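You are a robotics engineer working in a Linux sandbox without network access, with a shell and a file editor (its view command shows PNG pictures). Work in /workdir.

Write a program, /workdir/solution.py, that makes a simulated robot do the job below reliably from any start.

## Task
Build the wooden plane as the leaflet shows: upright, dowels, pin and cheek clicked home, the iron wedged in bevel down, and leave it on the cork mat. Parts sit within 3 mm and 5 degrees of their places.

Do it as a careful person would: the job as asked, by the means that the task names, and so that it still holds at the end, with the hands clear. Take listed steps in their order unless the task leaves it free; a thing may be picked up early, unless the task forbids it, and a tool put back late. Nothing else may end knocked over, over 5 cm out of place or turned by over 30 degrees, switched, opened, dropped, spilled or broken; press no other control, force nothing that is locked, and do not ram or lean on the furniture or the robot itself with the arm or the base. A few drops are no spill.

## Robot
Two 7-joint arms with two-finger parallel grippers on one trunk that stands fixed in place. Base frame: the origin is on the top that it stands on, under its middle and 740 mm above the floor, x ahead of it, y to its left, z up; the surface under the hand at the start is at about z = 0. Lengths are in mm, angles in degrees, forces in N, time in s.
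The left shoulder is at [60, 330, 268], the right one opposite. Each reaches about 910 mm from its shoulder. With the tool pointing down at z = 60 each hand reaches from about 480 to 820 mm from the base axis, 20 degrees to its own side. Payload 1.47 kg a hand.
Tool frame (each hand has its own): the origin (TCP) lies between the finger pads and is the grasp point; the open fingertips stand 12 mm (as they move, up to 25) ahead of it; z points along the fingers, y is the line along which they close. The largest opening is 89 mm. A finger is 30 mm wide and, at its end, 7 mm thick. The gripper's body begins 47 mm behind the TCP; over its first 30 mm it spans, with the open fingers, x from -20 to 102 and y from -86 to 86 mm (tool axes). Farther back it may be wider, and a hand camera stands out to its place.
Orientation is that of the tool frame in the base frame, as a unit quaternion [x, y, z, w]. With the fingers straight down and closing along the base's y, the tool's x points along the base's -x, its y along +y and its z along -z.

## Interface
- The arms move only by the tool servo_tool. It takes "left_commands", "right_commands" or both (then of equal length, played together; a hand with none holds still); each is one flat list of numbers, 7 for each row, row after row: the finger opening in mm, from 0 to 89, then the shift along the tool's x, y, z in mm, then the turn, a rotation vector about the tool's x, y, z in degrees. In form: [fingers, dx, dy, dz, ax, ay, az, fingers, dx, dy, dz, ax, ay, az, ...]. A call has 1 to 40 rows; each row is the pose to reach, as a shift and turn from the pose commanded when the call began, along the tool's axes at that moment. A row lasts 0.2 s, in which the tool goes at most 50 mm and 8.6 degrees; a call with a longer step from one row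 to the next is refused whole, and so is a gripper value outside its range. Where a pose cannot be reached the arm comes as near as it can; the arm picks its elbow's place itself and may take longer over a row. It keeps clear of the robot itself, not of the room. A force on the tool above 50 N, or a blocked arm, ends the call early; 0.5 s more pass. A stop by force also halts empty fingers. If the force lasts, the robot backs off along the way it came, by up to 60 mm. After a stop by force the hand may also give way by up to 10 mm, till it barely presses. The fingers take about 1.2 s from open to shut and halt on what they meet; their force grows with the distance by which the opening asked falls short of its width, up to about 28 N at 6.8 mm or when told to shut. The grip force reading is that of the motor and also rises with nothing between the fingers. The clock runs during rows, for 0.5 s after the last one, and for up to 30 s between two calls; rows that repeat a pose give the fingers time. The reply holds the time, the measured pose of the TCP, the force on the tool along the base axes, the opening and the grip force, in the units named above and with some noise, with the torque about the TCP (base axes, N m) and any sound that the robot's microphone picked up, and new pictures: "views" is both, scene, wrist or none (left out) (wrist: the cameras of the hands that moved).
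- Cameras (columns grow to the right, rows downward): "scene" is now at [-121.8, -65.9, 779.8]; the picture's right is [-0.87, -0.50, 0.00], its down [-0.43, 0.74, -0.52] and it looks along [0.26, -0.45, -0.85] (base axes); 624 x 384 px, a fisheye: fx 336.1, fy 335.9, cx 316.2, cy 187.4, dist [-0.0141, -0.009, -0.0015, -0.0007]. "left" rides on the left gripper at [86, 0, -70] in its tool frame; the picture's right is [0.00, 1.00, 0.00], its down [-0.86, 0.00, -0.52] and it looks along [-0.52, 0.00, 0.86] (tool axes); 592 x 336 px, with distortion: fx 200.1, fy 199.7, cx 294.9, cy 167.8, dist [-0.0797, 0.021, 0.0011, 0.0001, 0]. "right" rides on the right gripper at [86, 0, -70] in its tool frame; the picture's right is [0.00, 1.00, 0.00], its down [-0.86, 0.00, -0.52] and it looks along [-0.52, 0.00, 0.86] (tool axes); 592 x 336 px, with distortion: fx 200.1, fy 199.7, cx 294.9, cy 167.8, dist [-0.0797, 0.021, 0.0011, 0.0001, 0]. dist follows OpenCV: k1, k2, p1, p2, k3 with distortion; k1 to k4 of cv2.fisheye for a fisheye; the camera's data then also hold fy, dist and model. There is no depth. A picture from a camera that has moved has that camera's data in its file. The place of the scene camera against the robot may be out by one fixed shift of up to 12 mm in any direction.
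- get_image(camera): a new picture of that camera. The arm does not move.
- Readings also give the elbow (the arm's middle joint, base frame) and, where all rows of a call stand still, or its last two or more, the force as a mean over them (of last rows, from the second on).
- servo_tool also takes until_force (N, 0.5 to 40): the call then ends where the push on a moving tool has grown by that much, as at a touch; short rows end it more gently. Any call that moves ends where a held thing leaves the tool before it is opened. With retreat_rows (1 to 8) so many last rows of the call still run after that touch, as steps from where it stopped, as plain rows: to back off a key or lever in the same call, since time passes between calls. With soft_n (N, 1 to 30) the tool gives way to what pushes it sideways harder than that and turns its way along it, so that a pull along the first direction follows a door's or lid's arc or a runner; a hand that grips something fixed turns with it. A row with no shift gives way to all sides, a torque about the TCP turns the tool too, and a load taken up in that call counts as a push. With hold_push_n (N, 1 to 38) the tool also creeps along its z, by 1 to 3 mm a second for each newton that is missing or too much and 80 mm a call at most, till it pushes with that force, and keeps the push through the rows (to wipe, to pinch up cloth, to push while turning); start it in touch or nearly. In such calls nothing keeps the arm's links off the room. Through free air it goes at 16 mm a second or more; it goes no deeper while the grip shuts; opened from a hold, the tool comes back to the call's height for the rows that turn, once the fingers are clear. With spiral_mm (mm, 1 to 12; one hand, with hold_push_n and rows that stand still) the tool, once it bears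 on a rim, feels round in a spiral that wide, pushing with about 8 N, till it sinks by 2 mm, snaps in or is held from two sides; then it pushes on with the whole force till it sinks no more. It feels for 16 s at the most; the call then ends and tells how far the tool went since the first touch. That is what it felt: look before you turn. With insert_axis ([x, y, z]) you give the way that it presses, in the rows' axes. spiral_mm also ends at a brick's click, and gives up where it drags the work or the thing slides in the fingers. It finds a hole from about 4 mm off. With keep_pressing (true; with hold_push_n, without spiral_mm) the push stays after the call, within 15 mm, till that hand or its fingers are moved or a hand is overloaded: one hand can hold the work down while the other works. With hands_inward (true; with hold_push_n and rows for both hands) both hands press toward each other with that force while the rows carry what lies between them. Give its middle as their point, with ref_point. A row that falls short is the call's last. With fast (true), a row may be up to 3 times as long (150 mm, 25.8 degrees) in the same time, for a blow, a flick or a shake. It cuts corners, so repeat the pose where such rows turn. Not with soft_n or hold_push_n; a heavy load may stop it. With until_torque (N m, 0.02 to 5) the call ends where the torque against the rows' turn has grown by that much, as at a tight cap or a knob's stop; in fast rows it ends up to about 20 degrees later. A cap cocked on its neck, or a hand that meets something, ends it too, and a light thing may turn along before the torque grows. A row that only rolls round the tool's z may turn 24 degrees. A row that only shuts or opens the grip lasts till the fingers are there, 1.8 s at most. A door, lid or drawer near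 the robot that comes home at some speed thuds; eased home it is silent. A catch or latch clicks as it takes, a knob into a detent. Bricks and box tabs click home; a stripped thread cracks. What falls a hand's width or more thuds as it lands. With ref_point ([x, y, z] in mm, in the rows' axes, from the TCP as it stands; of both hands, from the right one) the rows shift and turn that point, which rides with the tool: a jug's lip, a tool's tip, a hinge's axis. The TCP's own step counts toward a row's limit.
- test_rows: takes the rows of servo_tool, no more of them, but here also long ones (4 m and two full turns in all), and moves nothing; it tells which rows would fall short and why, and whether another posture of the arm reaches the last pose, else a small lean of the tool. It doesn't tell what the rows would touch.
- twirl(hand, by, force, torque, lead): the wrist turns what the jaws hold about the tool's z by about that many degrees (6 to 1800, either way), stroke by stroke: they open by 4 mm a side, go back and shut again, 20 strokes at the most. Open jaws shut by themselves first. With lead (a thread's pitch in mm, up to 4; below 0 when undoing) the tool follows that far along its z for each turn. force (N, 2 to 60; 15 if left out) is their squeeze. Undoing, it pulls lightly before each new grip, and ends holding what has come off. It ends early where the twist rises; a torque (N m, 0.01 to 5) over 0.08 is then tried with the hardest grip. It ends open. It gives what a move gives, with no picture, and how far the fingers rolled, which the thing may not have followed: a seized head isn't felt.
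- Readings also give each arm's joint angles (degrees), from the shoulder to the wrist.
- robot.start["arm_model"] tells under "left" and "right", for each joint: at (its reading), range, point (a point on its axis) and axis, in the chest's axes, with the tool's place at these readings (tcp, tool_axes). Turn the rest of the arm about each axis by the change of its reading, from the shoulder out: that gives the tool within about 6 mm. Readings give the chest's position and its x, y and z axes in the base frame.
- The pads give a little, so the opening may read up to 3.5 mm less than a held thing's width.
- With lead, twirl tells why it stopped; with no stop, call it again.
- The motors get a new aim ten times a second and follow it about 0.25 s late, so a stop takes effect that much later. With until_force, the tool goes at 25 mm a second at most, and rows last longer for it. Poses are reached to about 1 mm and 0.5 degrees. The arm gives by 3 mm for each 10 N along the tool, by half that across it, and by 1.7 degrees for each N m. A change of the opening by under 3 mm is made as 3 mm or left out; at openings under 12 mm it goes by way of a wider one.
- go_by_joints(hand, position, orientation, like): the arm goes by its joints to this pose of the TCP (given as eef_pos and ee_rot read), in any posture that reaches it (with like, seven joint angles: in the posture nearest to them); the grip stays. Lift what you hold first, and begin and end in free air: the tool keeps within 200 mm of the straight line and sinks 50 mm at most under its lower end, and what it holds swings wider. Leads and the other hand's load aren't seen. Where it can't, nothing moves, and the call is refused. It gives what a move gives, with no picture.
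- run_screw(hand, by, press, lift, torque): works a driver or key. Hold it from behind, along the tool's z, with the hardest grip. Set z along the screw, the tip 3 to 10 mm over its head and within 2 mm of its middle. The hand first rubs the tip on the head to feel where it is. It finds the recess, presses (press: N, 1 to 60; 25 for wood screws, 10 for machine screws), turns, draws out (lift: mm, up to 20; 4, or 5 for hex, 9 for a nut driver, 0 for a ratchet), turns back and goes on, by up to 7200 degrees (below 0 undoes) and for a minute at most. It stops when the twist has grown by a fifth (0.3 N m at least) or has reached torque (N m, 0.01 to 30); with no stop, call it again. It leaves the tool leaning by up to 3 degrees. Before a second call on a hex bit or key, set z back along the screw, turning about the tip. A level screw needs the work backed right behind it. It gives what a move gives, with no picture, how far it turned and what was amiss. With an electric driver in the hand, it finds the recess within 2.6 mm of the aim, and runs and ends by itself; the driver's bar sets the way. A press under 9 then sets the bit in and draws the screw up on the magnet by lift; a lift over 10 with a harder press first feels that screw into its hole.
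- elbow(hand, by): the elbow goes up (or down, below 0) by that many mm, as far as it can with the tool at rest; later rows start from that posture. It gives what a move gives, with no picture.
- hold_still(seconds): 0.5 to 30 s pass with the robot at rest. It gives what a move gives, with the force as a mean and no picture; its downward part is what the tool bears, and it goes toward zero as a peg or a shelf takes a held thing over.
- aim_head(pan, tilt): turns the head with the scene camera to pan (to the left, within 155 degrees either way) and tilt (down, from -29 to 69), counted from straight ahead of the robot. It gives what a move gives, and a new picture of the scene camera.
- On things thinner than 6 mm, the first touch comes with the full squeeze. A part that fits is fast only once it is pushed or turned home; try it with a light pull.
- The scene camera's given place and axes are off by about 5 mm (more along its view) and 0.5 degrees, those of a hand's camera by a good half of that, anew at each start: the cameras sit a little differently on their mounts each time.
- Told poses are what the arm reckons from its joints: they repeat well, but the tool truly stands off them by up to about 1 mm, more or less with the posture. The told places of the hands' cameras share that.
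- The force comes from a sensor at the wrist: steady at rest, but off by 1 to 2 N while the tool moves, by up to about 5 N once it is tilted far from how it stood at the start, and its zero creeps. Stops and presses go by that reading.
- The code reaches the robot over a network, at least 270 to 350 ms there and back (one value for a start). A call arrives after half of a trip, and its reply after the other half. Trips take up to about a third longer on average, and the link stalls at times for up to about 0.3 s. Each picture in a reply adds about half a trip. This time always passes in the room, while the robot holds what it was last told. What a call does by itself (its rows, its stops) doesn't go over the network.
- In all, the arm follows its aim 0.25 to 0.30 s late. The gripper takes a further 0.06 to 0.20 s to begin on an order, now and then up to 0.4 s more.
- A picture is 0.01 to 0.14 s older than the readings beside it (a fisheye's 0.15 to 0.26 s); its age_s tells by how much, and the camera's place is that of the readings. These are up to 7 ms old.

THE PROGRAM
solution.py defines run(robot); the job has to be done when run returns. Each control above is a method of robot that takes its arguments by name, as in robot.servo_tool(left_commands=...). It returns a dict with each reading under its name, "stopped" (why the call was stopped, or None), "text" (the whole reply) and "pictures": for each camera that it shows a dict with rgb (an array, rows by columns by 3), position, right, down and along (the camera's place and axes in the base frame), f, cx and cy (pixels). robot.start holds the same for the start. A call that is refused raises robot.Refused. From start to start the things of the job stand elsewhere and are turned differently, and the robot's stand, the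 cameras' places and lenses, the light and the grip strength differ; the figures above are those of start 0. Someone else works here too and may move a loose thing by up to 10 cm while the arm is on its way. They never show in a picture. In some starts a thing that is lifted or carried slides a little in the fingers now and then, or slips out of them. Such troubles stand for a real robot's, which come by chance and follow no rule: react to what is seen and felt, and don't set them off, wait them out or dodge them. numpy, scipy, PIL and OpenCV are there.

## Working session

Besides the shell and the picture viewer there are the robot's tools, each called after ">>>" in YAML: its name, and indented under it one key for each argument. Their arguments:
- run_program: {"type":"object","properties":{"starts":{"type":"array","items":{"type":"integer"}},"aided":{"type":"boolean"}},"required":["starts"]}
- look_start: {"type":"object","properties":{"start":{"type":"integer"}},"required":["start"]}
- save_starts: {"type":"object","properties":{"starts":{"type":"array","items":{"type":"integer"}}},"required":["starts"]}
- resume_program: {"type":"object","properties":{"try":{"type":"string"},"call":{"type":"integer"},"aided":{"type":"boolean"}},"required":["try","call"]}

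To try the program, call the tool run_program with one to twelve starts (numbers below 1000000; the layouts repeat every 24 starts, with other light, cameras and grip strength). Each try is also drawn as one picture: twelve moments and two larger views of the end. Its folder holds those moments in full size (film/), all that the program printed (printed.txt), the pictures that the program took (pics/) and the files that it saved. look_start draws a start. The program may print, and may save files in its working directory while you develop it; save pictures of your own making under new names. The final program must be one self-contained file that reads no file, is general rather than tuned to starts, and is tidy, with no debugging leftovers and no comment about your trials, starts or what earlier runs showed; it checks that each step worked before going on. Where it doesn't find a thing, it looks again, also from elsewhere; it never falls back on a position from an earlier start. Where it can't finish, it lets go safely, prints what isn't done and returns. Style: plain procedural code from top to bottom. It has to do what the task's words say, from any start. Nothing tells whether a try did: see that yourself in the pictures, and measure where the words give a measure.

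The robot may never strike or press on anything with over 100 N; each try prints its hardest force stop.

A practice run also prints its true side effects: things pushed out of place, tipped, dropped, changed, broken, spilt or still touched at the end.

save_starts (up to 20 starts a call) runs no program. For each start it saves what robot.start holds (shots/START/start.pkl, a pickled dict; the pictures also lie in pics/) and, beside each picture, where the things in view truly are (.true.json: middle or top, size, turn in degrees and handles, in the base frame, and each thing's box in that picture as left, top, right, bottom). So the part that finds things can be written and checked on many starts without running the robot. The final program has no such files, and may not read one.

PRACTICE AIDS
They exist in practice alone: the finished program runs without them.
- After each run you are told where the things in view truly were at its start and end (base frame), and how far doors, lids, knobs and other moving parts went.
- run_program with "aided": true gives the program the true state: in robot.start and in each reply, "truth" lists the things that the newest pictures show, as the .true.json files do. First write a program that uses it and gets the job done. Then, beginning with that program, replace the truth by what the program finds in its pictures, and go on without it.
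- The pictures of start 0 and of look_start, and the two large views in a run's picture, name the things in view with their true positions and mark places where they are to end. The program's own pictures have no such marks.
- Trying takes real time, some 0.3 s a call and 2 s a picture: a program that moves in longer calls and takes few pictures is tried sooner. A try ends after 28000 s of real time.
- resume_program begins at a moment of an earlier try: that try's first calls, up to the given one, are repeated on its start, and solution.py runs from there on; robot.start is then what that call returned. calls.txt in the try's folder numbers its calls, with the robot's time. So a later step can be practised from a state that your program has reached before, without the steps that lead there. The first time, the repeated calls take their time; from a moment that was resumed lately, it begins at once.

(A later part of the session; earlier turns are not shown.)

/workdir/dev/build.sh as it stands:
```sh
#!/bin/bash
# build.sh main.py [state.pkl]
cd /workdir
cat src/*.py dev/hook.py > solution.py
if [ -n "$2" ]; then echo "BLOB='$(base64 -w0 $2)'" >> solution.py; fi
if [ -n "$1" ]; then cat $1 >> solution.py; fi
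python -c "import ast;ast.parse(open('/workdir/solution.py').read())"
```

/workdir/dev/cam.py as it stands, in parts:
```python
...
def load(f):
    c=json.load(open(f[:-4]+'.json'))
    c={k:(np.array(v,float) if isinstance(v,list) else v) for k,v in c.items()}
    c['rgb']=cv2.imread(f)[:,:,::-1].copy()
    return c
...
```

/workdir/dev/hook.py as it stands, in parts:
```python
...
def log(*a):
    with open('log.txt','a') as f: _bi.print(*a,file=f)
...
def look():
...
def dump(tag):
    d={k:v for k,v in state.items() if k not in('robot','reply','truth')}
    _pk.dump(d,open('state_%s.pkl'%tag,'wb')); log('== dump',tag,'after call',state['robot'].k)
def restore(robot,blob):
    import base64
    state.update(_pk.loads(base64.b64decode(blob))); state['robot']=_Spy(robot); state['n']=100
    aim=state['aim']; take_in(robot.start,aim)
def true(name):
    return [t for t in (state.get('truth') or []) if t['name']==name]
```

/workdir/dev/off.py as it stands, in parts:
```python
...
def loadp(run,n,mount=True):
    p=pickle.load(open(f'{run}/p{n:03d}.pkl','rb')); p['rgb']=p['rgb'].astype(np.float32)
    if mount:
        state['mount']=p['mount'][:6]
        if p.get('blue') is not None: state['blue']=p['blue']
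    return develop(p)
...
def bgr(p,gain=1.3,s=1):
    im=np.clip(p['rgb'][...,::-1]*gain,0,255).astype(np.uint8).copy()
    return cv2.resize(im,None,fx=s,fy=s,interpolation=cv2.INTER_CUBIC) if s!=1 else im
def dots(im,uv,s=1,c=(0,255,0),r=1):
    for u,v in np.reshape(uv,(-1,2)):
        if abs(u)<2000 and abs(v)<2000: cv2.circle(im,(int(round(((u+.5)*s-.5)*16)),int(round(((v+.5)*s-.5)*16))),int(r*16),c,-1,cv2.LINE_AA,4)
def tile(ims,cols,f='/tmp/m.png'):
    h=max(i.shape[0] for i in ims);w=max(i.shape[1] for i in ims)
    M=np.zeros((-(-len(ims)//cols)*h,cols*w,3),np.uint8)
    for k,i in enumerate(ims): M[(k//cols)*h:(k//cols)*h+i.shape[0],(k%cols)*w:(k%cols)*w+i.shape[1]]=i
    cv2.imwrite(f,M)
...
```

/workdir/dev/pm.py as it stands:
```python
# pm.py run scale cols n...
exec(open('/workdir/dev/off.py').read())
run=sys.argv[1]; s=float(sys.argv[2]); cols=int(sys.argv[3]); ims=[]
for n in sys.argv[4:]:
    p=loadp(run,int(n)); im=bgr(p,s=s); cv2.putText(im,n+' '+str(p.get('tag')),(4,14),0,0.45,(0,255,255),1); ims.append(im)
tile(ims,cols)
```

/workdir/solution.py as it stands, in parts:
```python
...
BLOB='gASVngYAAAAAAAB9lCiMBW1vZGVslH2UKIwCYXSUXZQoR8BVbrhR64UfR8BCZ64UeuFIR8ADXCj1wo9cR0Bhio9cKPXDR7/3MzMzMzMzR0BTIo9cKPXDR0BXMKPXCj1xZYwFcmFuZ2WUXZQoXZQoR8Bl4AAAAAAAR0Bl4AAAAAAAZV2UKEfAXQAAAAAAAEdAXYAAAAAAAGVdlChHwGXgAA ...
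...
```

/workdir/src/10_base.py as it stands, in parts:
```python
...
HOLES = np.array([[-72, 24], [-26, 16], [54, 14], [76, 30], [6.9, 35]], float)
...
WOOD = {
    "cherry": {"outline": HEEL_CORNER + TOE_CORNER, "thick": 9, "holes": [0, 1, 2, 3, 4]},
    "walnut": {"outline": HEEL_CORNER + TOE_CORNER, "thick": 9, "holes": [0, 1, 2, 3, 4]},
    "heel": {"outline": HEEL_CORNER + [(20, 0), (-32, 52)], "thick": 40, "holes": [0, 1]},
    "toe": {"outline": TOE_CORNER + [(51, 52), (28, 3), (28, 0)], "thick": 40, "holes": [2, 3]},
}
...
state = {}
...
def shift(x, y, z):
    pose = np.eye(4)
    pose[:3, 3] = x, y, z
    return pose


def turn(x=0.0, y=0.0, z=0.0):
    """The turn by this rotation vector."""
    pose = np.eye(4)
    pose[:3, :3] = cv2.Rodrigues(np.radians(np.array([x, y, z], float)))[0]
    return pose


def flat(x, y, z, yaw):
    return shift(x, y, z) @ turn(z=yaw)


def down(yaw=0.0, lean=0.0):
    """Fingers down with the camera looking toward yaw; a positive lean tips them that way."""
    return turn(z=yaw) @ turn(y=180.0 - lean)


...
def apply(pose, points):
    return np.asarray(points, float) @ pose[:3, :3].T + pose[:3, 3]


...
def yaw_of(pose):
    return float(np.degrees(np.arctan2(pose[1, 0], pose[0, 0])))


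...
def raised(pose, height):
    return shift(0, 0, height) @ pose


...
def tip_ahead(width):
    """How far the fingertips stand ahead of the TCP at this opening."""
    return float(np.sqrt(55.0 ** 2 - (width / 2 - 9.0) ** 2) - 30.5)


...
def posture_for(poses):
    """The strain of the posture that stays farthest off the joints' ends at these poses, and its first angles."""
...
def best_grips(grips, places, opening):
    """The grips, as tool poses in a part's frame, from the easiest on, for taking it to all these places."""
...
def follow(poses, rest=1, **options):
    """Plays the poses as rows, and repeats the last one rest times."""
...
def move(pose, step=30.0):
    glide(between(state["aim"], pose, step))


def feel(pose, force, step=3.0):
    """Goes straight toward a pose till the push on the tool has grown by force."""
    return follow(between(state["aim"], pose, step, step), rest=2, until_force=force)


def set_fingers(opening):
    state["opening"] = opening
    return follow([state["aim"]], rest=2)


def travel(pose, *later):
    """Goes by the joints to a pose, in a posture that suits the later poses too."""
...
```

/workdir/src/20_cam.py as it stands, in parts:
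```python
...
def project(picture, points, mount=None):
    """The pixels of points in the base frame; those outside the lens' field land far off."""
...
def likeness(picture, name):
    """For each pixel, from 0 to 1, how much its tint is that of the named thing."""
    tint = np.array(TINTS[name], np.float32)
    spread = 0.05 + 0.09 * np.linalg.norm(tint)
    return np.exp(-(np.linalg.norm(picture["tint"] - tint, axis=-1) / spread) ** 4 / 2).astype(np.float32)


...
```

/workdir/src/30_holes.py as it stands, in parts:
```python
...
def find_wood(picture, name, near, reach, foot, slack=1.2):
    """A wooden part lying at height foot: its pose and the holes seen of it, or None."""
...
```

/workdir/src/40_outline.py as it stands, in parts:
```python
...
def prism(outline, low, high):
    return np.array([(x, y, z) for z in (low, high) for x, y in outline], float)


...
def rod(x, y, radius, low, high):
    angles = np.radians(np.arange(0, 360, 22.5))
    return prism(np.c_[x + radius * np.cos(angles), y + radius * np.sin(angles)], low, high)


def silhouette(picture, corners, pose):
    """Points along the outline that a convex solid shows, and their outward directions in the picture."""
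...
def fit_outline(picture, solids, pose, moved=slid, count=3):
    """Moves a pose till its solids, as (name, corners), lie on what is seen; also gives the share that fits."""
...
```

```bash
cd /workdir; tail -30 runs/017_start2/log.txt; ls runs/017_start2; cat lay.py | head -30; python - <<'E'
import json
for c in ('scene','right'):
    for t in json.load(open(f'/workdir/shots/2/pics/000_{c}.true.json'))['things']: print(c,t)
E
```

```text
 [  0.26   0.    -0.97  26.45]
 [  0.     0.     0.     1.  ]] 0.31780076026916504
1 travel  t378 [263.4, -314.2, 179.6] F [-0.2, -0.3, 0.2] w 88.5 q 20 -53 0 165 -15 73 116  
2 move<travel  t379 [263.4, -314.3, 179.6] F [-0.2, -0.2, 0.2] w 88.5 q 20 -53 0 165 -15 73 115  
   look 101 run<<module>
4 go_by_joints REFUSED it found no way there; nothing moved
5 travel  t385 [69.0, -584.9, 136.1] F [0.1, -0.1, 0.1] w 88.5 q -38 -86 -57 172 -66 78 36  
6 move<travel  t386 [69.3, -584.8, 136.0] F [0.1, -0.1, 0.1] w 88.5 q -38 -86 -57 172 -66 78 36  
   look 102 run<<module>
[  46.54 -604.47] -79.55584727028854 5
8 set_fingers  t389 [69.3, -584.8, 136.0] F [0.0, -0.1, 0.2] w 67.5 q -38 -86 -57 172 -66 78 36  
9 move  t390 [69.6, -584.6, 56.7] F [-0.1, -0.3, 0.0] w 67.5 q -40 -79 -82 176 -91 67 38  
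10 feel {'until_force': 8} t394 [69.1, -585.0, 26.1] F [-0.2, -0.2, 0.1] w 67.5 q -37 -75 -92 175 -102 63 41  
11 set_fingers  t396 [69.2, -585.0, 26.2] F [-0.1, -0.4, 0.3] w 52.1 q -37 -75 -92 175 -102 63 41  
   look 103 run<<module>
13 move  t399 [68.9, -584.9, 111.0] F [-0.2, -0.1, -0.3] w 52.1 q -40 -84 -64 174 -72 74 36  
14   t403 [263.9, -314.1, 108.8] F [-0.1, -0.3, -0.2] w 52.1 q 32 -46 -17 173 -30 61 128  
   look 104 run<<module>
16 move  t405 [263.5, -314.7, 91.1] F [-0.1, -0.3, -0.1] w 52.1 q 32 -42 -17 174 -31 56 130  
   look 105 run<<module>
18 feel {'until_force': 6} t410 [264.2, -314.2, 80.6] F [0.0, -0.4, 1.2] w 52.1 q 32 -40 -19 175 -33 53 131  
19 feel {'until_force': 30} t413 [266.2, -313.1, 76.1] F [-4.8, -1.7, 21.0] w 52.1 q 32 -37 -19 175 -34 51 132  {'heard': 'snap'}
end -3.346024739722097
   look 106 run<<module>
[('cherry plane cheek', [266.0, -328.0, 8.0], -90.0, 0), ('heel block', [267.0, -291.0, 33.0], -90.0, 0), ('toe block', [266.0, -390.0, 33.0], -90.0, 0), ('walnut plane cheek', [267.0, -328.0, 58.0], -90.0, 0)]
21 set_fingers  t416 [266.4, -313.1, 76.2] F [-0.1, -0.2, 0.1] w 67.5 q 32 -38 -18 175 -34 51 132  
22 move  t418 [263.4, -314.5, 149.2] F [-0.2, -0.2, -0.1] w 67.5 q 34 -52 -15 168 -27 71 126  
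   look 107 run<<module>
[('cherry plane cheek', [267.0, -328.0, 9.0], -90.0, 0), ('heel block', [267.0, -291.0, 33.0], -90.0, 0), ('toe block', [266.0, -389.0, 33.0], -90.0, 0), ('walnut plane cheek', [267.0, -328.0, 58.0], -90.0, 0)]
== dump c after call 23
calls.txt
film
film.png
log.txt
p101.pkl
p102.pkl
p103.pkl
p104.pkl
p105.pkl
p106.pkl
p107.pkl
pics
printed.txt
solution.py
state_c.pkl
import json,glob,pickle,collections
T=collections.defaultdict(list)
for s in range(24):
    seen={}
    for c in ['scene','right','left']:
        try: d=json.load(open(f'shots/{s}/pics/000_{c}.true.json'))
        except: continue
        for t in d['things']:
            seen[(t['name'],tuple(t.get('centre',t.get('top'))))]=t
    for (n,p),t in seen.items():
        if n=='plane dowel': continue
        T[n].append((s,p,t['yaw'],t['size'],t.get('tilt'),t.get('foot_top_z')))
for n,l in T.items():
    print(n)
    for x in l: print('  ',*x)
for s in range(24):
    d=pickle.load(open(f'shots/{s}/start.pkl','rb'))
    print(s,d['left_eef_pos'],d['right_eef_pos'],d['head pan, tilt'],d['pictures']['scene']['position'],d['chest position'],d['pictures']['left']['f'],d['pictures']['right']['f'])
scene {'name': 'cork mat', 'top': [165.0, -330.0, 4.0], 'size': [246.0, 256.0], 'yaw': -90.0}
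scene {'name': 'cherry plane cheek', 'centre': [210.0, -329.0, 9.0], 'size': [190.0, 52.0, 9.0], 'yaw': -94.0, 'tilt': 0, 'foot_top_z': [4.0, 13.0], 'box': [303, 165, 337, 190]}
scene {'name': 'heel block', 'centre': [191.0, -115.0, 20.0], 'size': [115.0, 52.0, 40.0], 'yaw': -82.0, 'tilt': 0, 'foot_top_z': [0.0, 40.0], 'box': [248, 201, 295, 238]}
scene {'name': 'toe block', 'centre': [53.0, -147.0, 20.0], 'size': [67.0, 52.0, 40.0], 'yaw': -92.0, 'tilt': 0, 'foot_top_z': [0.0, 40.0], 'box': [303, 237, 331, 270]}
scene {'name': 'thick plane iron', 'centre': [255.0, -586.0, 18.0], 'size': [124.0, 38.0, 4.0], 'yaw': -90.0, 'tilt': 0, 'foot_top_z': [16.0, 20.0]}
scene {'name': 'plane wedge', 'centre': [185.0, -586.0, 21.0], 'size': [90.0, 38.0, 19.0], 'yaw': -90.0, 'tilt': 5, 'foot_top_z': [8.0, 35.0]}
scene {'name': 'plane dowel', 'centre': [288.0, -26.0, 36.0], 'size': [8.0, 8.0, 55.0], 'yaw': -97.0, 'tilt': 0, 'foot_top_z': [8.0, 63.0]}
scene {'name': 'plane dowel', 'centre': [284.0, -59.0, 36.0], 'size': [8.0, 8.0, 55.0], 'yaw': -97.0, 'tilt': 0, 'foot_top_z': [8.0, 63.0]}
scene {'name': 'plane dowel', 'centre': [275.0, -127.0, 36.0], 'size': [8.0, 8.0, 55.0], 'yaw': -97.0, 'tilt': 0, 'foot_top_z': [8.0, 63.0]}
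scene {'name': 'plane dowel', 'centre': [270.0, -160.0, 36.0], 'size': [8.0, 8.0, 55.0], 'yaw': -97.0, 'tilt': 0, 'foot_top_z': [8.0, 63.0]}
scene {'name': 'brass cross pin', 'centre': [279.0, -93.0, 36.0], 'size': [10.0, 10.0, 55.0], 'yaw': -97.0, 'tilt': 0, 'foot_top_z': [8.0, 63.0]}
scene {'name': 'walnut plane cheek', 'centre': [73.0, -600.0, 5.0], 'size': [190.0, 52.0, 9.0], 'yaw': -80.0, 'tilt': 0, 'foot_top_z': [0.0, 9.0]}
scene {'name': 'ribbed rest', 'centre': [220.0, -586.0, 8.0], 'size': [90.0, 140.0, 16.0], 'yaw': -90.0, 'tilt': 0, 'foot_top_z': [0.0, 16.0]}
scene {'name': 'dowel block', 'centre': [279.0, -93.0, 12.0], 'size': [164.0, 44.0, 24.0], 'yaw': -97.0, 'tilt': 0, 'foot_top_z': [0.0, 24.0], 'box': [212, 169, 277, 214]}
scene {'name': 'wooden plane leaflet', 'centre': [508.0, -321.0, 133.0], 'size': [420.0, 193.0, 265.0], 'yaw': -94.0, 'tilt': 0, 'foot_top_z': [0.0, 265.0], 'box': [172, -4, 342, 151]}
scene {'name': 'raised panel', 'centre': [225.0, 108.0, 9.0], 'size': [58.0, 140.0, 18.0], 'yaw': -90.0, 'tilt': 0, 'foot_top_z': [0.0, 18.0], 'box': [167, 222, 211, 282]}
right {'name': 'cork mat', 'top': [165.0, -330.0, 4.0], 'size': [246.0, 256.0], 'yaw': -90.0}
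right {'name': 'cherry plane cheek', 'centre': [210.0, -329.0, 9.0], 'size': [190.0, 52.0, 9.0], 'yaw': -94.0, 'tilt': 0, 'foot_top_z': [4.0, 13.0], 'box': [390, 160, 479, 187]}
right {'name': 'heel block', 'centre': [191.0, -115.0, 20.0], 'size': [115.0, 52.0, 40.0], 'yaw': -82.0, 'tilt': 0, 'foot_top_z': [0.0, 40.0], 'box': [510, 166, 561, 185]}
right {'name': 'toe block', 'centre': [53.0, -147.0, 20.0], 'size': [67.0, 52.0, 40.0], 'yaw': -92.0, 'tilt': 0, 'foot_top_z': [0.0, 40.0], 'box': [547, 84, 600, 93]}
right {'name': 'thick plane iron', 'centre': [255.0, -586.0, 18.0], 'size': [124.0, 38.0, 4.0], 'yaw': -90.0, 'tilt': 0, 'foot_top_z': [16.0, 20.0], 'box': [284, 186, 343, 202]}
right {'name': 'plane wedge', 'centre': [185.0, -586.0, 21.0], 'size': [90.0, 38.0, 19.0], 'yaw': -90.0, 'tilt': 5, 'foot_top_z': [8.0, 35.0], 'box': [292, 157, 340, 179]}
right {'name': 'plane dowel', 'centre': [288.0, -26.0, 36.0], 'size': [8.0, 8.0, 55.0], 'yaw': -97.0, 'tilt': 0, 'foot_top_z': [8.0, 63.0], 'box': [544, 204, 569, 219]}
right {'name': 'plane dowel', 'centre': [284.0, -59.0, 36.0], 'size': [8.0, 8.0, 55.0], 'yaw': -97.0, 'tilt': 0, 'foot_top_z': [8.0, 63.0], 'box': [531, 202, 554, 217]}
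right {'name': 'plane dowel', 'centre': [275.0, -127.0, 36.0], 'size': [8.0, 8.0, 55.0], 'yaw': -97.0, 'tilt': 0, 'foot_top_z': [8.0, 63.0], 'box': [507, 200, 526, 214]}
right {'name': 'plane dowel', 'centre': [270.0, -160.0, 36.0], 'size': [8.0, 8.0, 55.0], 'yaw': -97.0, 'tilt': 0, 'foot_top_z': [8.0, 63.0], 'box': [494, 198, 513, 212]}
right {'name': 'brass cross pin', 'centre': [279.0, -93.0, 36.0], 'size': [10.0, 10.0, 55.0], 'yaw': -97.0, 'tilt': 0, 'foot_top_z': [8.0, 63.0], 'box': [518, 201, 540, 216]}
right {'name': 'walnut plane cheek', 'centre': [73.0, -600.0, 5.0], 'size': [190.0, 52.0, 9.0], 'yaw': -80.0, 'tilt': 0, 'foot_top_z': [0.0, 9.0], 'box': [254, 82, 365, 130]}
right {'name': 'ribbed rest', 'centre': [220.0, -586.0, 8.0], 'size': [90.0, 140.0, 16.0], 'yaw': -90.0, 'tilt': 0, 'foot_top_z': [0.0, 16.0], 'box': [292, 147, 339, 206]}
right {'name': 'dowel block', 'centre': [279.0, -93.0, 12.0], 'size': [164.0, 44.0, 24.0], 'yaw': -97.0, 'tilt': 0, 'foot_top_z': [0.0, 24.0], 'box': [478, 185, 559, 213]}
right {'name': 'wooden plane leaflet', 'centre': [508.0, -321.0, 133.0], 'size': [420.0, 193.0, 265.0], 'yaw': -94.0, 'tilt': 0, 'foot_top_z': [0.0, 265.0], 'box': [323, 229, 506, 312]}
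right {'name': 'raised panel', 'centre': [225.0, 108.0, 9.0], 'size': [58.0, 140.0, 18.0], 'yaw': -90.0, 'tilt': 0, 'foot_top_z': [0.0, 18.0], 'box': [581, 186, 599, 205]}
```

View /workdir/start0/pics/000_scene.png

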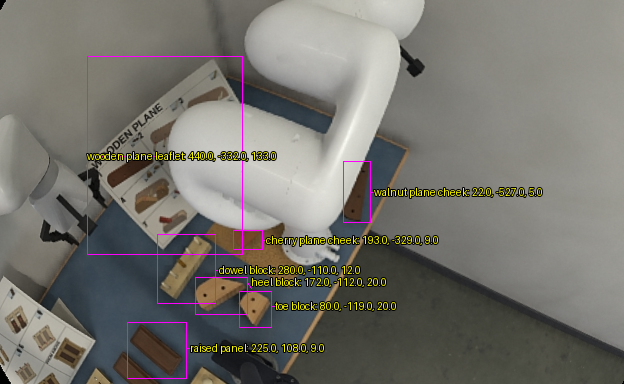

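```bash
cd /workdir; ls pics runs/004_start0/pics runs/005_start0/pics runs/002_start1/pics | head -80; ls /tmp/*.png; python dev/pm.py runs/017_start2 1.3 2 105 107
```

```text
pics:

runs/002_start1/pics:
000_left.json
000_left.png
000_right.json
000_right.png
000_scene.json
000_scene.png

runs/004_start0/pics:
000_left.json
000_left.png
000_right.json
000_right.png
000_scene.json
000_scene.png
001_right.json
001_right.png
001_scene.json
001_scene.png
002_left.json
002_left.png
003_left.json
003_left.png
004_left.json
004_left.png
006_left.json
006_left.png
007_left.json
007_left.png
008_left.json
008_left.png
009_left.json
009_left.png
011_left.json
011_left.png
011_scene.json
011_scene.png

runs/005_start0/pics:
000_left.json
000_left.png
000_right.json
000_right.png
000_scene.json
000_scene.png
002_right.json
002_right.png
002_scene.json
002_scene.png
003_right.json
003_right.png
003_scene.json
003_scene.png
004_right.json
004_right.png
004_scene.json
004_scene.png
/tmp/c4.png
/tmp/c5.png
/tmp/m.png
/tmp/m2.png
```

View /tmp/m.png

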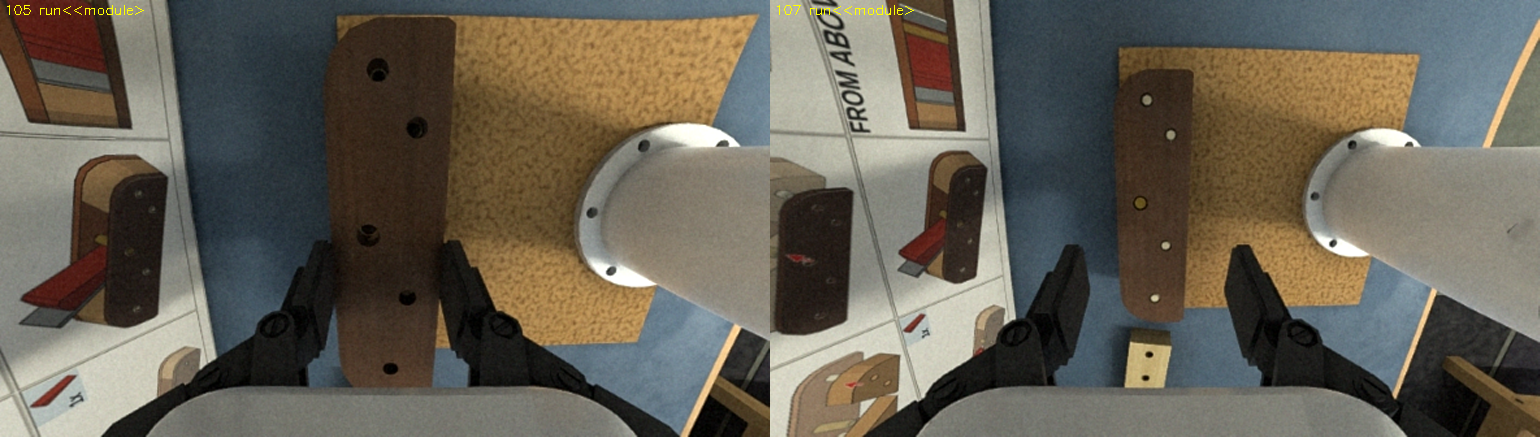

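```bash
cd /workdir; python - <<'E'
import cv2,glob,numpy as np
fs=sorted(glob.glob('runs/004_start0/pics/0*_left.png'))[1:]
ims=[cv2.imread(f) for f in fs]
M=np.zeros((336*3,592*3,3),np.uint8)
for k,i in enumerate(ims): M[(k//3)*336:(k//3+1)*336,(k%3)*592:(k%3+1)*592]=i
cv2.imwrite('/tmp/m2.png',M)
E
```

```text
(no output)
```

View /tmp/m2.png

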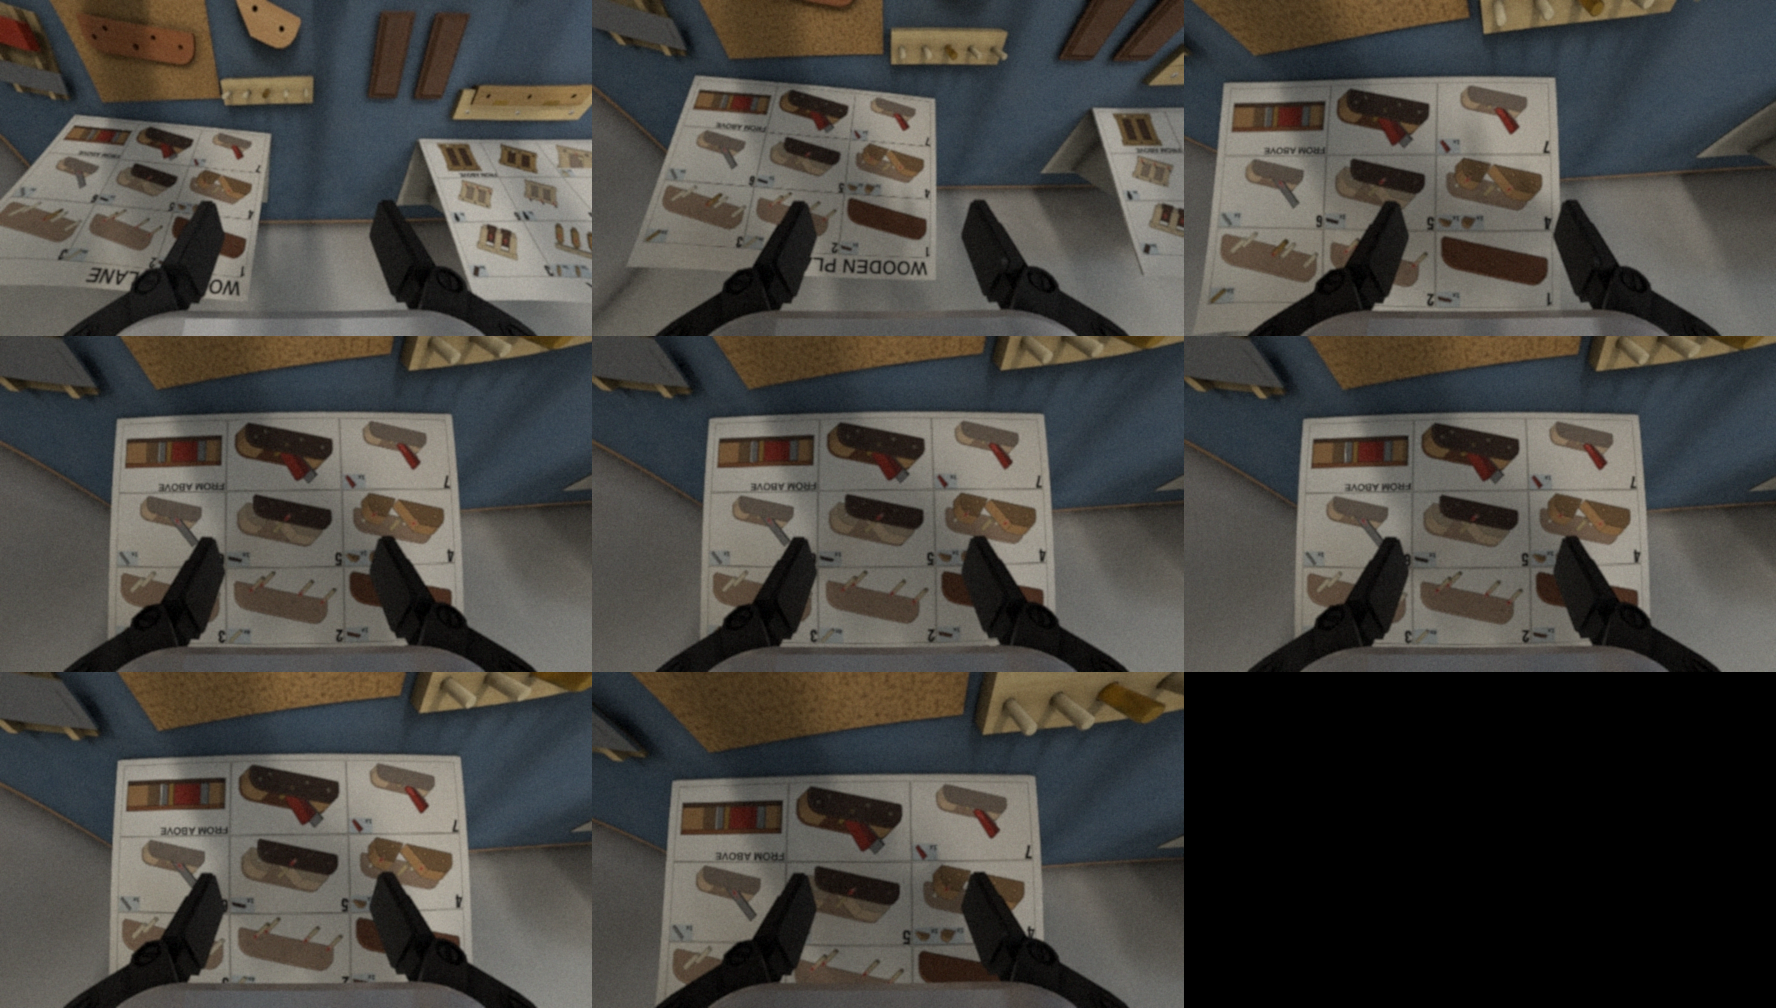

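```bash
cd /workdir; cat > /tmp/main.py <<'E'

def parts():
    log([(t['name'],t['centre'],t['yaw'],t['tilt'],t['foot_top_z']) for t in state['truth'] if t['name'] in('heel block','toe block','walnut plane cheek','cherry plane cheek')])
def run(robot):
    restore(robot,BLOB)
    state['aim']=state['tool']; state['leaflet']=None
    p=look()
    f=find_wood(p,'walnut',(267,-328),130,53); log(f and f[0])
    B=flat(241,-328,4,-90)
    set_fingers(0)
    def at(theta,gap=0):
        c=apply(turn(x=theta),[0,52+gap,49])
        return B@shift(-5,c[1]+8,c[2]-4+tip_ahead(0))@down(180,0)
    move(raised(at(0,5),40)); look()
    feel(at(0,5),6,3)
    look()
    for a,b in ((0,15),(15,30),(30,45),(45,52)):
        follow([at(t) for t in np.linspace(a,b,5)],rest=1,until_force=10); look(); parts()
    move(raised(state['aim'],70)); look(); parts()
    dump('d')
E
dev/build.sh /tmp/main.py runs/017_start2/state_c.pkl
```

```text
(no output)
```

>>> resume_program:
  try: "017_start2"
  call: 215
  aided: true

```text
start 2: the program ran to its end; ended at 440 s after 16 calls; force stops 0; side effects: none; picture: runs/018_start2/film.png
truly, at the start (base frame, mm): cork mat top [165.0, -330.0, 4.0], turned -90.0 degrees; cherry plane cheek middle [210.0, -329.0, 9.0], turned -94.0 degrees; heel block middle [191.0, -115.0, 20.0], turned -82.0 degrees; toe block middle [53.0, -147.0, 20.0], turned -92.0 degrees; thick plane iron middle [255.0, -586.0, 18.0], turned -90.0 degrees; plane wedge middle [185.0, -586.0, 21.0], turned -90.0 degrees; plane dowel middle [288.0, -26.0, 36.0], turned -97.0 degrees; plane dowel middle [284.0, -59.0, 36.0], turned -97.0 degrees; plane dowel middle [275.0, -127.0, 36.0], turned -97.0 degrees; plane dowel middle [270.0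, -160.0, 36.0], turned -97.0 degrees; brass cross pin middle [279.0, -93.0, 36.0], turned -97.0 degrees; walnut plane cheek middle [73.0, -600.0, 5.0], turned -80.0 degrees; ribbed rest middle [220.0, -586.0, 8.0], turned -90.0 degrees; dowel block middle [279.0, -93.0, 12.0], turned -97.0 degrees; wooden plane leaflet middle [508.0, -321.0, 133.0], turned -94.0 degrees; raised panel middle [225.0, 108.0, 9.0], turned -90.0 degrees
truly, at the end (base frame, mm): cork mat top [165.0, -330.0, 4.0], turned -90.0 degrees; cherry plane cheek middle [229.0, -328.0, 30.0], turned -90.0 degrees; heel block middle [205.0, -291.0, 30.0], turned -90.0 degrees; toe block middle [204.0, -389.0, 30.0], turned -90.0 degrees; thick plane iron middle [255.0, -586.0, 18.0], turned -90.0 degrees; plane wedge middle [185.0, -586.0, 21.0], turned -90.0 degrees; plane dowel middle [203.0, -256.0, 28.0], turned -90.0 degrees; plane dowel middle [203.0, -302.0, 20.0], turned -90.0 degrees; brass cross pin middle [203.0, -335.0, 39.0], turned -90.0 degrees; walnut plane cheek middle [180.0, -328.0, 30.0], turned -90.0 degrees; wooden plane leaflet middle [508.0, -321.0, 133.0], turned -94.0 degrees; dowel block middle [280.0, -93.0, 12.0], turned -97.0 degrees; ribbed rest middle [220.0, -586.0, 8.0], turned -90.0 degrees; panelled door leaflet middle [479.0, 420.0, 133.0], turned -90.0 degrees; raised panel middle [225.0, 200.0, 9.0], turned -90.0 degrees; raised panel middle [225.0, 108.0, 9.0], turned -90.0 degrees
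```

```bash
cd /workdir; cat runs/018_start2/log.txt; python dev/pm.py runs/018_start2 0.85 3 102 103 104 105 106 108
```

```text
   look 101 run<<module>
None
2 set_fingers  t420 [264.2, -314.1, 159.9] F [-0.4, -0.1, 0.0] w 0.0 q 34 -52 -14 167 -25 73 126  
3 move  t422 [305.8, -322.8, 112.9] F [-0.2, -0.1, -0.1] w 0.0 q 30 -42 -33 168 -28 52 112  
   look 102 run<<module>
5 feel {'until_force': 6} t427 [306.6, -323.1, 72.9] F [-0.3, 0.0, 0.1] w 0.0 q 31 -33 -38 171 -31 40 113  
   look 103 run<<module>
7  {'until_force': 10} t429 [287.1, -323.0, 84.9] F [1.1, -1.0, 0.6] w 0.0 q 28 -42 -34 173 -31 47 113  
   look 104 run<<module>
[('cherry plane cheek', [260.0, -329.0, 14.0], -91.0, 13, [4.0, 24.0]), ('heel block', [256.0, -292.0, 38.0], -91.0, 13, [13.0, 63.0]), ('toe block', [253.0, -391.0, 38.0], -90.0, 13, [13.0, 63.0]), ('walnut plane cheek', [249.0, -329.0, 62.0], -91.0, 13, [52.0, 72.0])]
9  {'until_force': 10} t432 [270.2, -323.2, 92.6] F [0.7, -0.6, 1.3] w 0.0 q 26 -50 -33 176 -31 53 113  
   look 105 run<<module>
[('cherry plane cheek', [257.0, -329.0, 20.0], -91.0, 26, [4.0, 35.0]), ('heel block', [246.0, -291.0, 41.0], -91.0, 26, [12.0, 71.0]), ('toe block', [245.0, -390.0, 41.0], -90.0, 26, [12.0, 71.0]), ('walnut plane cheek', [235.0, -329.0, 64.0], -91.0, 26, [48.0, 79.0])]
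11  {'until_force': 10} t435 [251.6, -322.8, 95.3] F [-0.2, -0.3, 0.2] w 0.0 q 23 -58 -31 179 -30 59 113  
   look 106 run<<module>
[('cherry plane cheek', [229.0, -328.0, 30.0], -90.0, 90, [4.0, 56.0]), ('heel block', [205.0, -291.0, 30.0], -90.0, 90, [4.0, 56.0]), ('toe block', [204.0, -389.0, 30.0], -90.0, 90, [4.0, 56.0]), ('walnut plane cheek', [180.0, -328.0, 30.0], -90.0, 90, [4.0, 56.0])]
13  {'until_force': 10} t437 [242.5, -322.4, 95.2] F [-0.2, -0.3, 0.1] w 0.0 q 22 -62 -30 180 -30 62 112  
   look 107 run<<module>
[('cherry plane cheek', [229.0, -328.0, 30.0], -90.0, 90, [4.0, 56.0]), ('heel block', [205.0, -291.0, 30.0], -90.0, 90, [4.0, 56.0]), ('toe block', [204.0, -389.0, 30.0], -90.0, 90, [4.0, 56.0]), ('walnut plane cheek', [180.0, -328.0, 30.0], -90.0, 90, [4.0, 56.0])]
15 move  t439 [242.2, -322.1, 165.5] F [-0.3, -0.1, -0.1] w 0.0 q 27 -70 -23 171 -22 77 113  
   look 108 run<<module>
[('cherry plane cheek', [229.0, -328.0, 30.0], -90.0, 90, [4.0, 56.0]), ('heel block', [205.0, -291.0, 30.0], -90.0, 90, [4.0, 56.0]), ('toe block', [204.0, -389.0, 30.0], -90.0, 90, [4.0, 56.0]), ('walnut plane cheek', [180.0, -328.0, 30.0], -90.0, 90, [4.0, 56.0])]
== dump d after call 16
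```

View /tmp/m.png

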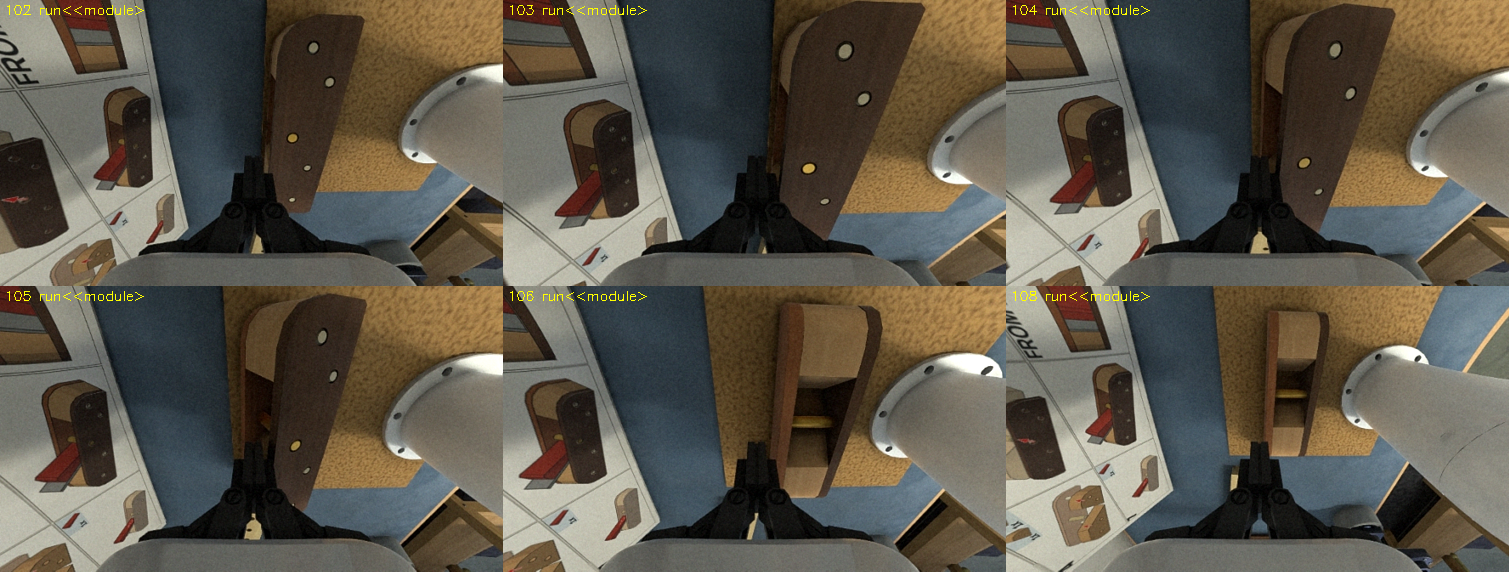

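```bash
cd /workdir; cat > /tmp/a.py <<'E'
exec(open('/workdir/dev/off.py').read())
STAND=shift(0,29,0)@turn(x=90)
o=WOOD['cherry']['outline']
sol=[('cherry',apply(STAND,prism(o,0,9))),('walnut',apply(STAND,prism(o,49,58)))]
pin=[('pin',apply(STAND,rod(*HOLES[4],5,9,49)))]
ims=[]
for n in (106,107,108):
    p=loadp('runs/018_start2',n)
    for g in (flat(212,-328,4,-90),flat(206,-326,4,-92)):
      for s in (sol,sol+pin):
        P,sh=fit_outline(p,s,g)
        P,sh=fit_outline(p,s,P)
        print(n,P[:2,3],yaw_of(P),sh)
    im=bgr(p,s=1.5)
    for _,c in s: dots(im,project(p,apply(P,silhouette(p,c,P)[0])),1.5)
    ims.append(im)
    ims.append(cv2.resize((np.dstack([likeness(p,k) for k in('walnut','heel','cherry')])*255).astype(np.uint8),None,fx=1.5,fy=1.5))
tile(ims[2:],2)
state['leaflet']=None
for cx in (195,205,215,258):
  for back in (0,1):
    for x,lean in ((0,0),(0,-15),(0,-25),(0,-35),(0,15),(0,25),(0,35),(20,-25),(-20,-25)):
        G=flat(cx,-328,4,-90)@shift(x,0,44)@down(180*back,lean)
        s,q=posture_for([G]); print(cx,back,x,lean,'%.1f'%s,None if q is None else q.round())
E
python /tmp/a.py
```

```text
106 [ 211.58 -328.84] -90.03315651467058 0.11307420494699646
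106 [ 211.33 -328.57] -89.81015363527317 0.125
106 [ 203.15 -329.21] -89.96948896568203 0.5083612040133779
106 [ 203.15 -329.02] -89.99131054165642 0.4508670520231214
107 [ 212.93 -327.71] -87.38372266421946 0.10569105691056911
107 [ 213.06 -328.04] -87.59933713008296 0.11904761904761904
107 [ 203.38 -328.63] -90.05924715020704 0.5089605734767025
107 [ 203.37 -328.56] -90.06439421528458 0.4801223241590214
108 [ 203.27 -328.68] -90.16983751616733 0.6627218934911243
108 [ 203.26 -328.67] -90.16645976729373 0.6217616580310881
108 [ 203.27 -328.68] -90.17116659063198 0.6627218934911243
108 [ 203.26 -328.67] -90.16789129960918 0.6217616580310881
195 0 0 0 87.4 [ 17. -98. -70. 192. -69.  93. -61.]
195 0 0 -15 55.9 [ -56.  -96.   70.  187.   77.  107. -151.]
195 0 0 -25 28.0 [ -80.  -83.   70.  181.   74.  107. -171.]
195 0 0 -35 12.5 [ -67.  -36.   35.  179.   48.   69. -166.]
195 0 0 15 52.4 [ 58. -95. -70. 186. -76. 106. -27.]
195 0 0 25 16.2 [ 82. -82. -70. 181. -73. 107.  -8.]
195 0 0 35 4.3 [ 97. -61. -70. 176. -66.  97.   2.]
195 0 20 -25 20.5 [ -89.  -77.   70.  179.   71.  103. -177.]
195 0 -20 -25 41.8 [ -69.  -88.   70.  184.   78.  111. -162.]
195 1 0 0 87.0 [-16. -98.  70. 192.  69.  93.  63.]
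195 1 0 -15 52.6 [ 58. -95. -70. 186. -76. 106. 153.]
195 1 0 -25 25.1 [ 82. -82. -70. 181. -73. 107. 172.]
195 1 0 -35 10.4 [ 41. -31.   0. 181. -31.  59. 154.]
195 1 0 15 55.3 [-56. -96.  70. 187.  77. 106.  29.]
195 1 0 25 19.6 [-80. -83.  70. 181.  74. 107.   9.]
195 1 0 35 4.8 [-96. -62.  70. 176.  67.  98.  -1.]
195 1 20 -25 39.0 [ 71. -87. -70. 184. -77. 110. 164.]
195 1 -20 -25 20.3 [ 90. -76. -70. 178. -70. 102. 178.]
205 0 0 0 67.3 [ 25. -91. -70. 189. -70.  88. -56.]
205 0 0 -15 41.4 [ -59.  -91.   70.  185.   77.  103. -153.]
205 0 0 -25 18.3 [ -80.  -79.   70.  180.   74.  104. -170.]
205 0 0 -35 6.3 [ -38.  -29.    0.  180.   33.   57. -152.]
205 0 0 15 38.4 [ 61. -90. -70. 184. -76. 103. -26.]
205 0 0 25 9.8 [ 82. -78. -70. 179. -74. 103.  -9.]
205 0 0 35 3.1 [ 97. -58. -70. 174. -67.  95.   0.]
205 0 20 -25 14.5 [ -60.  -43.   35.  181.   49.   65. -158.]
205 0 -20 -25 29.4 [ -71.  -84.   70.  182.   78.  107. -162.]
205 1 0 0 66.9 [-24. -91.  70. 189.  70.  88.  58.]
205 1 0 -15 38.7 [ 61. -90. -70. 184. -76. 103. 154.]
205 1 0 -25 18.3 [ 82. -78. -70. 179. -74. 103. 171.]
205 1 0 -35 5.7 [ 39. -28.   0. 179. -32.  57. 153.]
205 1 0 15 40.8 [-59. -91.  70. 185.  77. 103.  27.]
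205 1 0 25 10.4 [-80. -79.  70. 180.  74. 104.  10.]
205 1 0 35 3.6 [-95. -59.  70. 175.  67.  96.   0.]
205 1 20 -25 27.0 [ 73. -83. -70. 182. -77. 107. 164.]
205 1 -20 -25 11.8 [ 61. -42. -35. 180. -48.  65. 159.]
215 0 0 0 50.3 [ 31. -85. -70. 186. -71.  83. -53.]
215 0 0 -15 27.8 [ -61.  -87.   70.  183.   77.   99. -153.]
215 0 0 -25 15.5 [ -81.  -76.   70.  178.   74.  101. -169.]
215 0 0 -35 4.8 [ -35.  -27.    0.  178.   35.   56. -152.]
215 0 0 15 25.2 [ 63. -86. -70. 182. -76.  99. -25.]
215 0 0 25 7.4 [ 82. -75. -70. 178. -74. 100. -10.]
215 0 0 35 2.8 [ 96. -54. -70. 173. -67.  92.  -1.]
215 0 20 -25 8.3 [ -59.  -40.   35.  179.   49.   63. -157.]
215 0 -20 -25 17.3 [ -72.  -80.   70.  180.   78.  104. -162.]
215 1 0 0 50.0 [-30. -85.  70. 186.  71.  83.  54.]
215 1 0 -15 25.4 [ 63. -86. -70. 182. -76.  99. 155.]
215 1 0 -25 14.5 [ 53. -43. -35. 181. -52.  64. 154.]
215 1 0 -35 4.2 [ 36. -26.   0. 178. -34.  56. 153.]
215 1 0 15 27.3 [-61. -86.  70. 183.  77.  99.  27.]
215 1 0 25 8.0 [-81. -76.  70. 178.  74. 101.  11.]
215 1 0 35 2.8 [-95. -55.  70. 173.  67.  93.   2.]
215 1 20 -25 15.3 [ 74. -79. -70. 180. -77. 103. 164.]
215 1 -20 -25 8.2 [ 60. -39. -35. 179. -48.  62. 158.]
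258 0 0 0 6.1 [ 46. -65. -70. 177. -69.  66. -47.]
258 0 0 -15 3.6 [ -68.  -67.   70.  174.   75.   83. -154.]
258 0 0 -25 2.2 [ -50.  -30.   35.  174.   52.   54. -150.]
258 0 0 -35 0.5 [ -28.  -17.    0.  171.   40.   51. -151.]
258 0 0 15 3.0 [ 69. -67. -70. 174. -75.  82. -25.]
258 0 0 25 1.5 [ 51. -29. -35. 174. -52.  54. -30.]
258 0 0 35 0.1 [ 29. -17.   0. 171. -40.  52. -29.]
258 0 20 -25 0.9 [ -25.  -24.    0.  174.   33.   45. -141.]
258 0 -20 -25 3.6 [ -43.  -32.   35.  176.   55.   54. -146.]
258 1 0 0 6.1 [-45. -65.  70. 177.  69.  66.  48.]
258 1 0 -15 3.4 [ 69. -67. -70. 174. -75.  82. 155.]
258 1 0 -25 1.9 [ 51. -29. -35. 174. -52.  54. 150.]
258 1 0 -35 0.5 [ 29. -17.   0. 171. -40.  52. 151.]
258 1 0 15 3.2 [-68. -67.  70. 174.  75.  83.  26.]
258 1 0 25 1.8 [-50. -30.  35. 174.  52.  54.  30.]
258 1 0 35 0.1 [-28. -17.   0. 171.  40.  51.  29.]
258 1 20 -25 3.3 [ 45. -31. -35. 175. -55.  54. 147.]
258 1 -20 -25 0.5 [ 26. -23.   0. 174. -32.  45. 142.]
```

```bash
cd /workdir; cat > /tmp/main.py <<'E'

STAND=shift(0,29,0)@turn(x=90)
o=WOOD['cherry']['outline']
sol=[('cherry',apply(STAND,prism(o,0,9))),('walnut',apply(STAND,prism(o,49,58)))]
def parts():
    log([(t['name'],t['centre'],t['yaw'],t['tilt'],t['foot_top_z']) for t in state['truth'] if t['name'] in('thick plane iron','plane wedge','walnut plane cheek','cherry plane cheek')])
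def run(robot):
    restore(robot,BLOB)
    state['aim']=state['tool']; state['leaflet']=None
    p=look()
    B,sh=fit_outline(p,sol,flat(207,-328,4,-90)); B,sh=fit_outline(p,sol,B); log(B[:2,3],yaw_of(B),sh)
    S=flat(258,-330,4,-90)
    g=best_grips([shift(x,0,42)@down(180*b,-l) for l in (35,45) for x,b in((-20,1),(15,0))],[B,S],76)[0]; log(g)
    state['opening']=76
    travel(raised(B@g,60),B@g); p=look()
    B,sh=fit_outline(p,sol,B); log(B[:2,3],yaw_of(B),sh)
    move(raised(B@g,30)); feel(B@g,8)
    set_fingers(45); look()
    move(raised(B@g,6),3); move(raised(S@g,6),10); look(); feel(raised(S@g,-2),4,1); parts()
    set_fingers(76); move(raised(S@g,60)); p=look()
    B,sh=fit_outline(p,sol,S); log(B[:2,3],yaw_of(B),sh); parts()
    I=flat(255,-586,16,-90)
    travel(I@shift(0,0,130)@down(180,-15)); look()
    move(I@shift(-43,0,80)@down(180,-15)); look()
    move(I@shift(0,-70,80)@down(180,-15)); look()
    state['at']['body']=S
    dump('e')
E
dev/build.sh /tmp/main.py runs/018_start2/state_d.pkl; tail -1 runs/018_start2/calls.txt
```

```text
231 439.8 s get_image
```

>>> resume_program:
  try: "018_start2"
  call: 231
  aided: true

```text
start 2: the program ran to its end; ended at 478 s after 22 calls; force stops 0; side effects: none; picture: runs/019_start2/film.png
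truly, at the start (base frame, mm): cork mat top [165.0, -330.0, 4.0], turned -90.0 degrees; cherry plane cheek middle [210.0, -329.0, 9.0], turned -94.0 degrees; heel block middle [191.0, -115.0, 20.0], turned -82.0 degrees; toe block middle [53.0, -147.0, 20.0], turned -92.0 degrees; thick plane iron middle [255.0, -586.0, 18.0], turned -90.0 degrees; plane wedge middle [185.0, -586.0, 21.0], turned -90.0 degrees; plane dowel middle [288.0, -26.0, 36.0], turned -97.0 degrees; plane dowel middle [284.0, -59.0, 36.0], turned -97.0 degrees; plane dowel middle [275.0, -127.0, 36.0], turned -97.0 degrees; plane dowel middle [270.0, -160.0, 36.0], turned -97.0 degrees; brass cross pin middle [279.0, -93.0, 36.0], turned -97.0 degrees; walnut plane cheek middle [73.0, -600.0, 5.0], turned -80.0 degrees; ribbed rest middle [220.0, -586.0, 8.0], turned -90.0 degrees; dowel block middle [279.0, -93.0, 12.0], turned -97.0 degrees; wooden plane leaflet middle [508.0, -321.0, 133.0], turned -94.0 degrees; raised panel middle [225.0, 108.0, 9.0], turned -90.0 degrees
truly, at the end (base frame, mm): cork mat top [165.0, -330.0, 4.0], turned -90.0 degrees; cherry plane cheek middle [283.0, -330.0, 30.0], turned -90.0 degrees; heel block middle [259.0, -292.0, 30.0], turned -90.0 degrees; thick plane iron middle [255.0, -586.0, 18.0], turned -90.0 degrees; plane wedge middle [185.0, -586.0, 21.0], turned -90.0 degrees; brass cross pin middle [257.0, -336.0, 39.0], turned -90.0 degrees; walnut plane cheek middle [234.0, -329.0, 30.0], turned -90.0 degrees; ribbed rest middle [220.0, -586.0, 8.0], turned -90.0 degrees; wooden plane leaflet middle [508.0, -321.0, 133.0], turned -94.0 degrees; panelled door leaflet middle [479.0, 420.0, 133.0], turned -90.0 degrees; raised panel middle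 [225.0, 200.0, 9.0], turned -90.0 degrees; raised panel middle [225.0, 108.0, 9.0], turned -90.0 degrees
```

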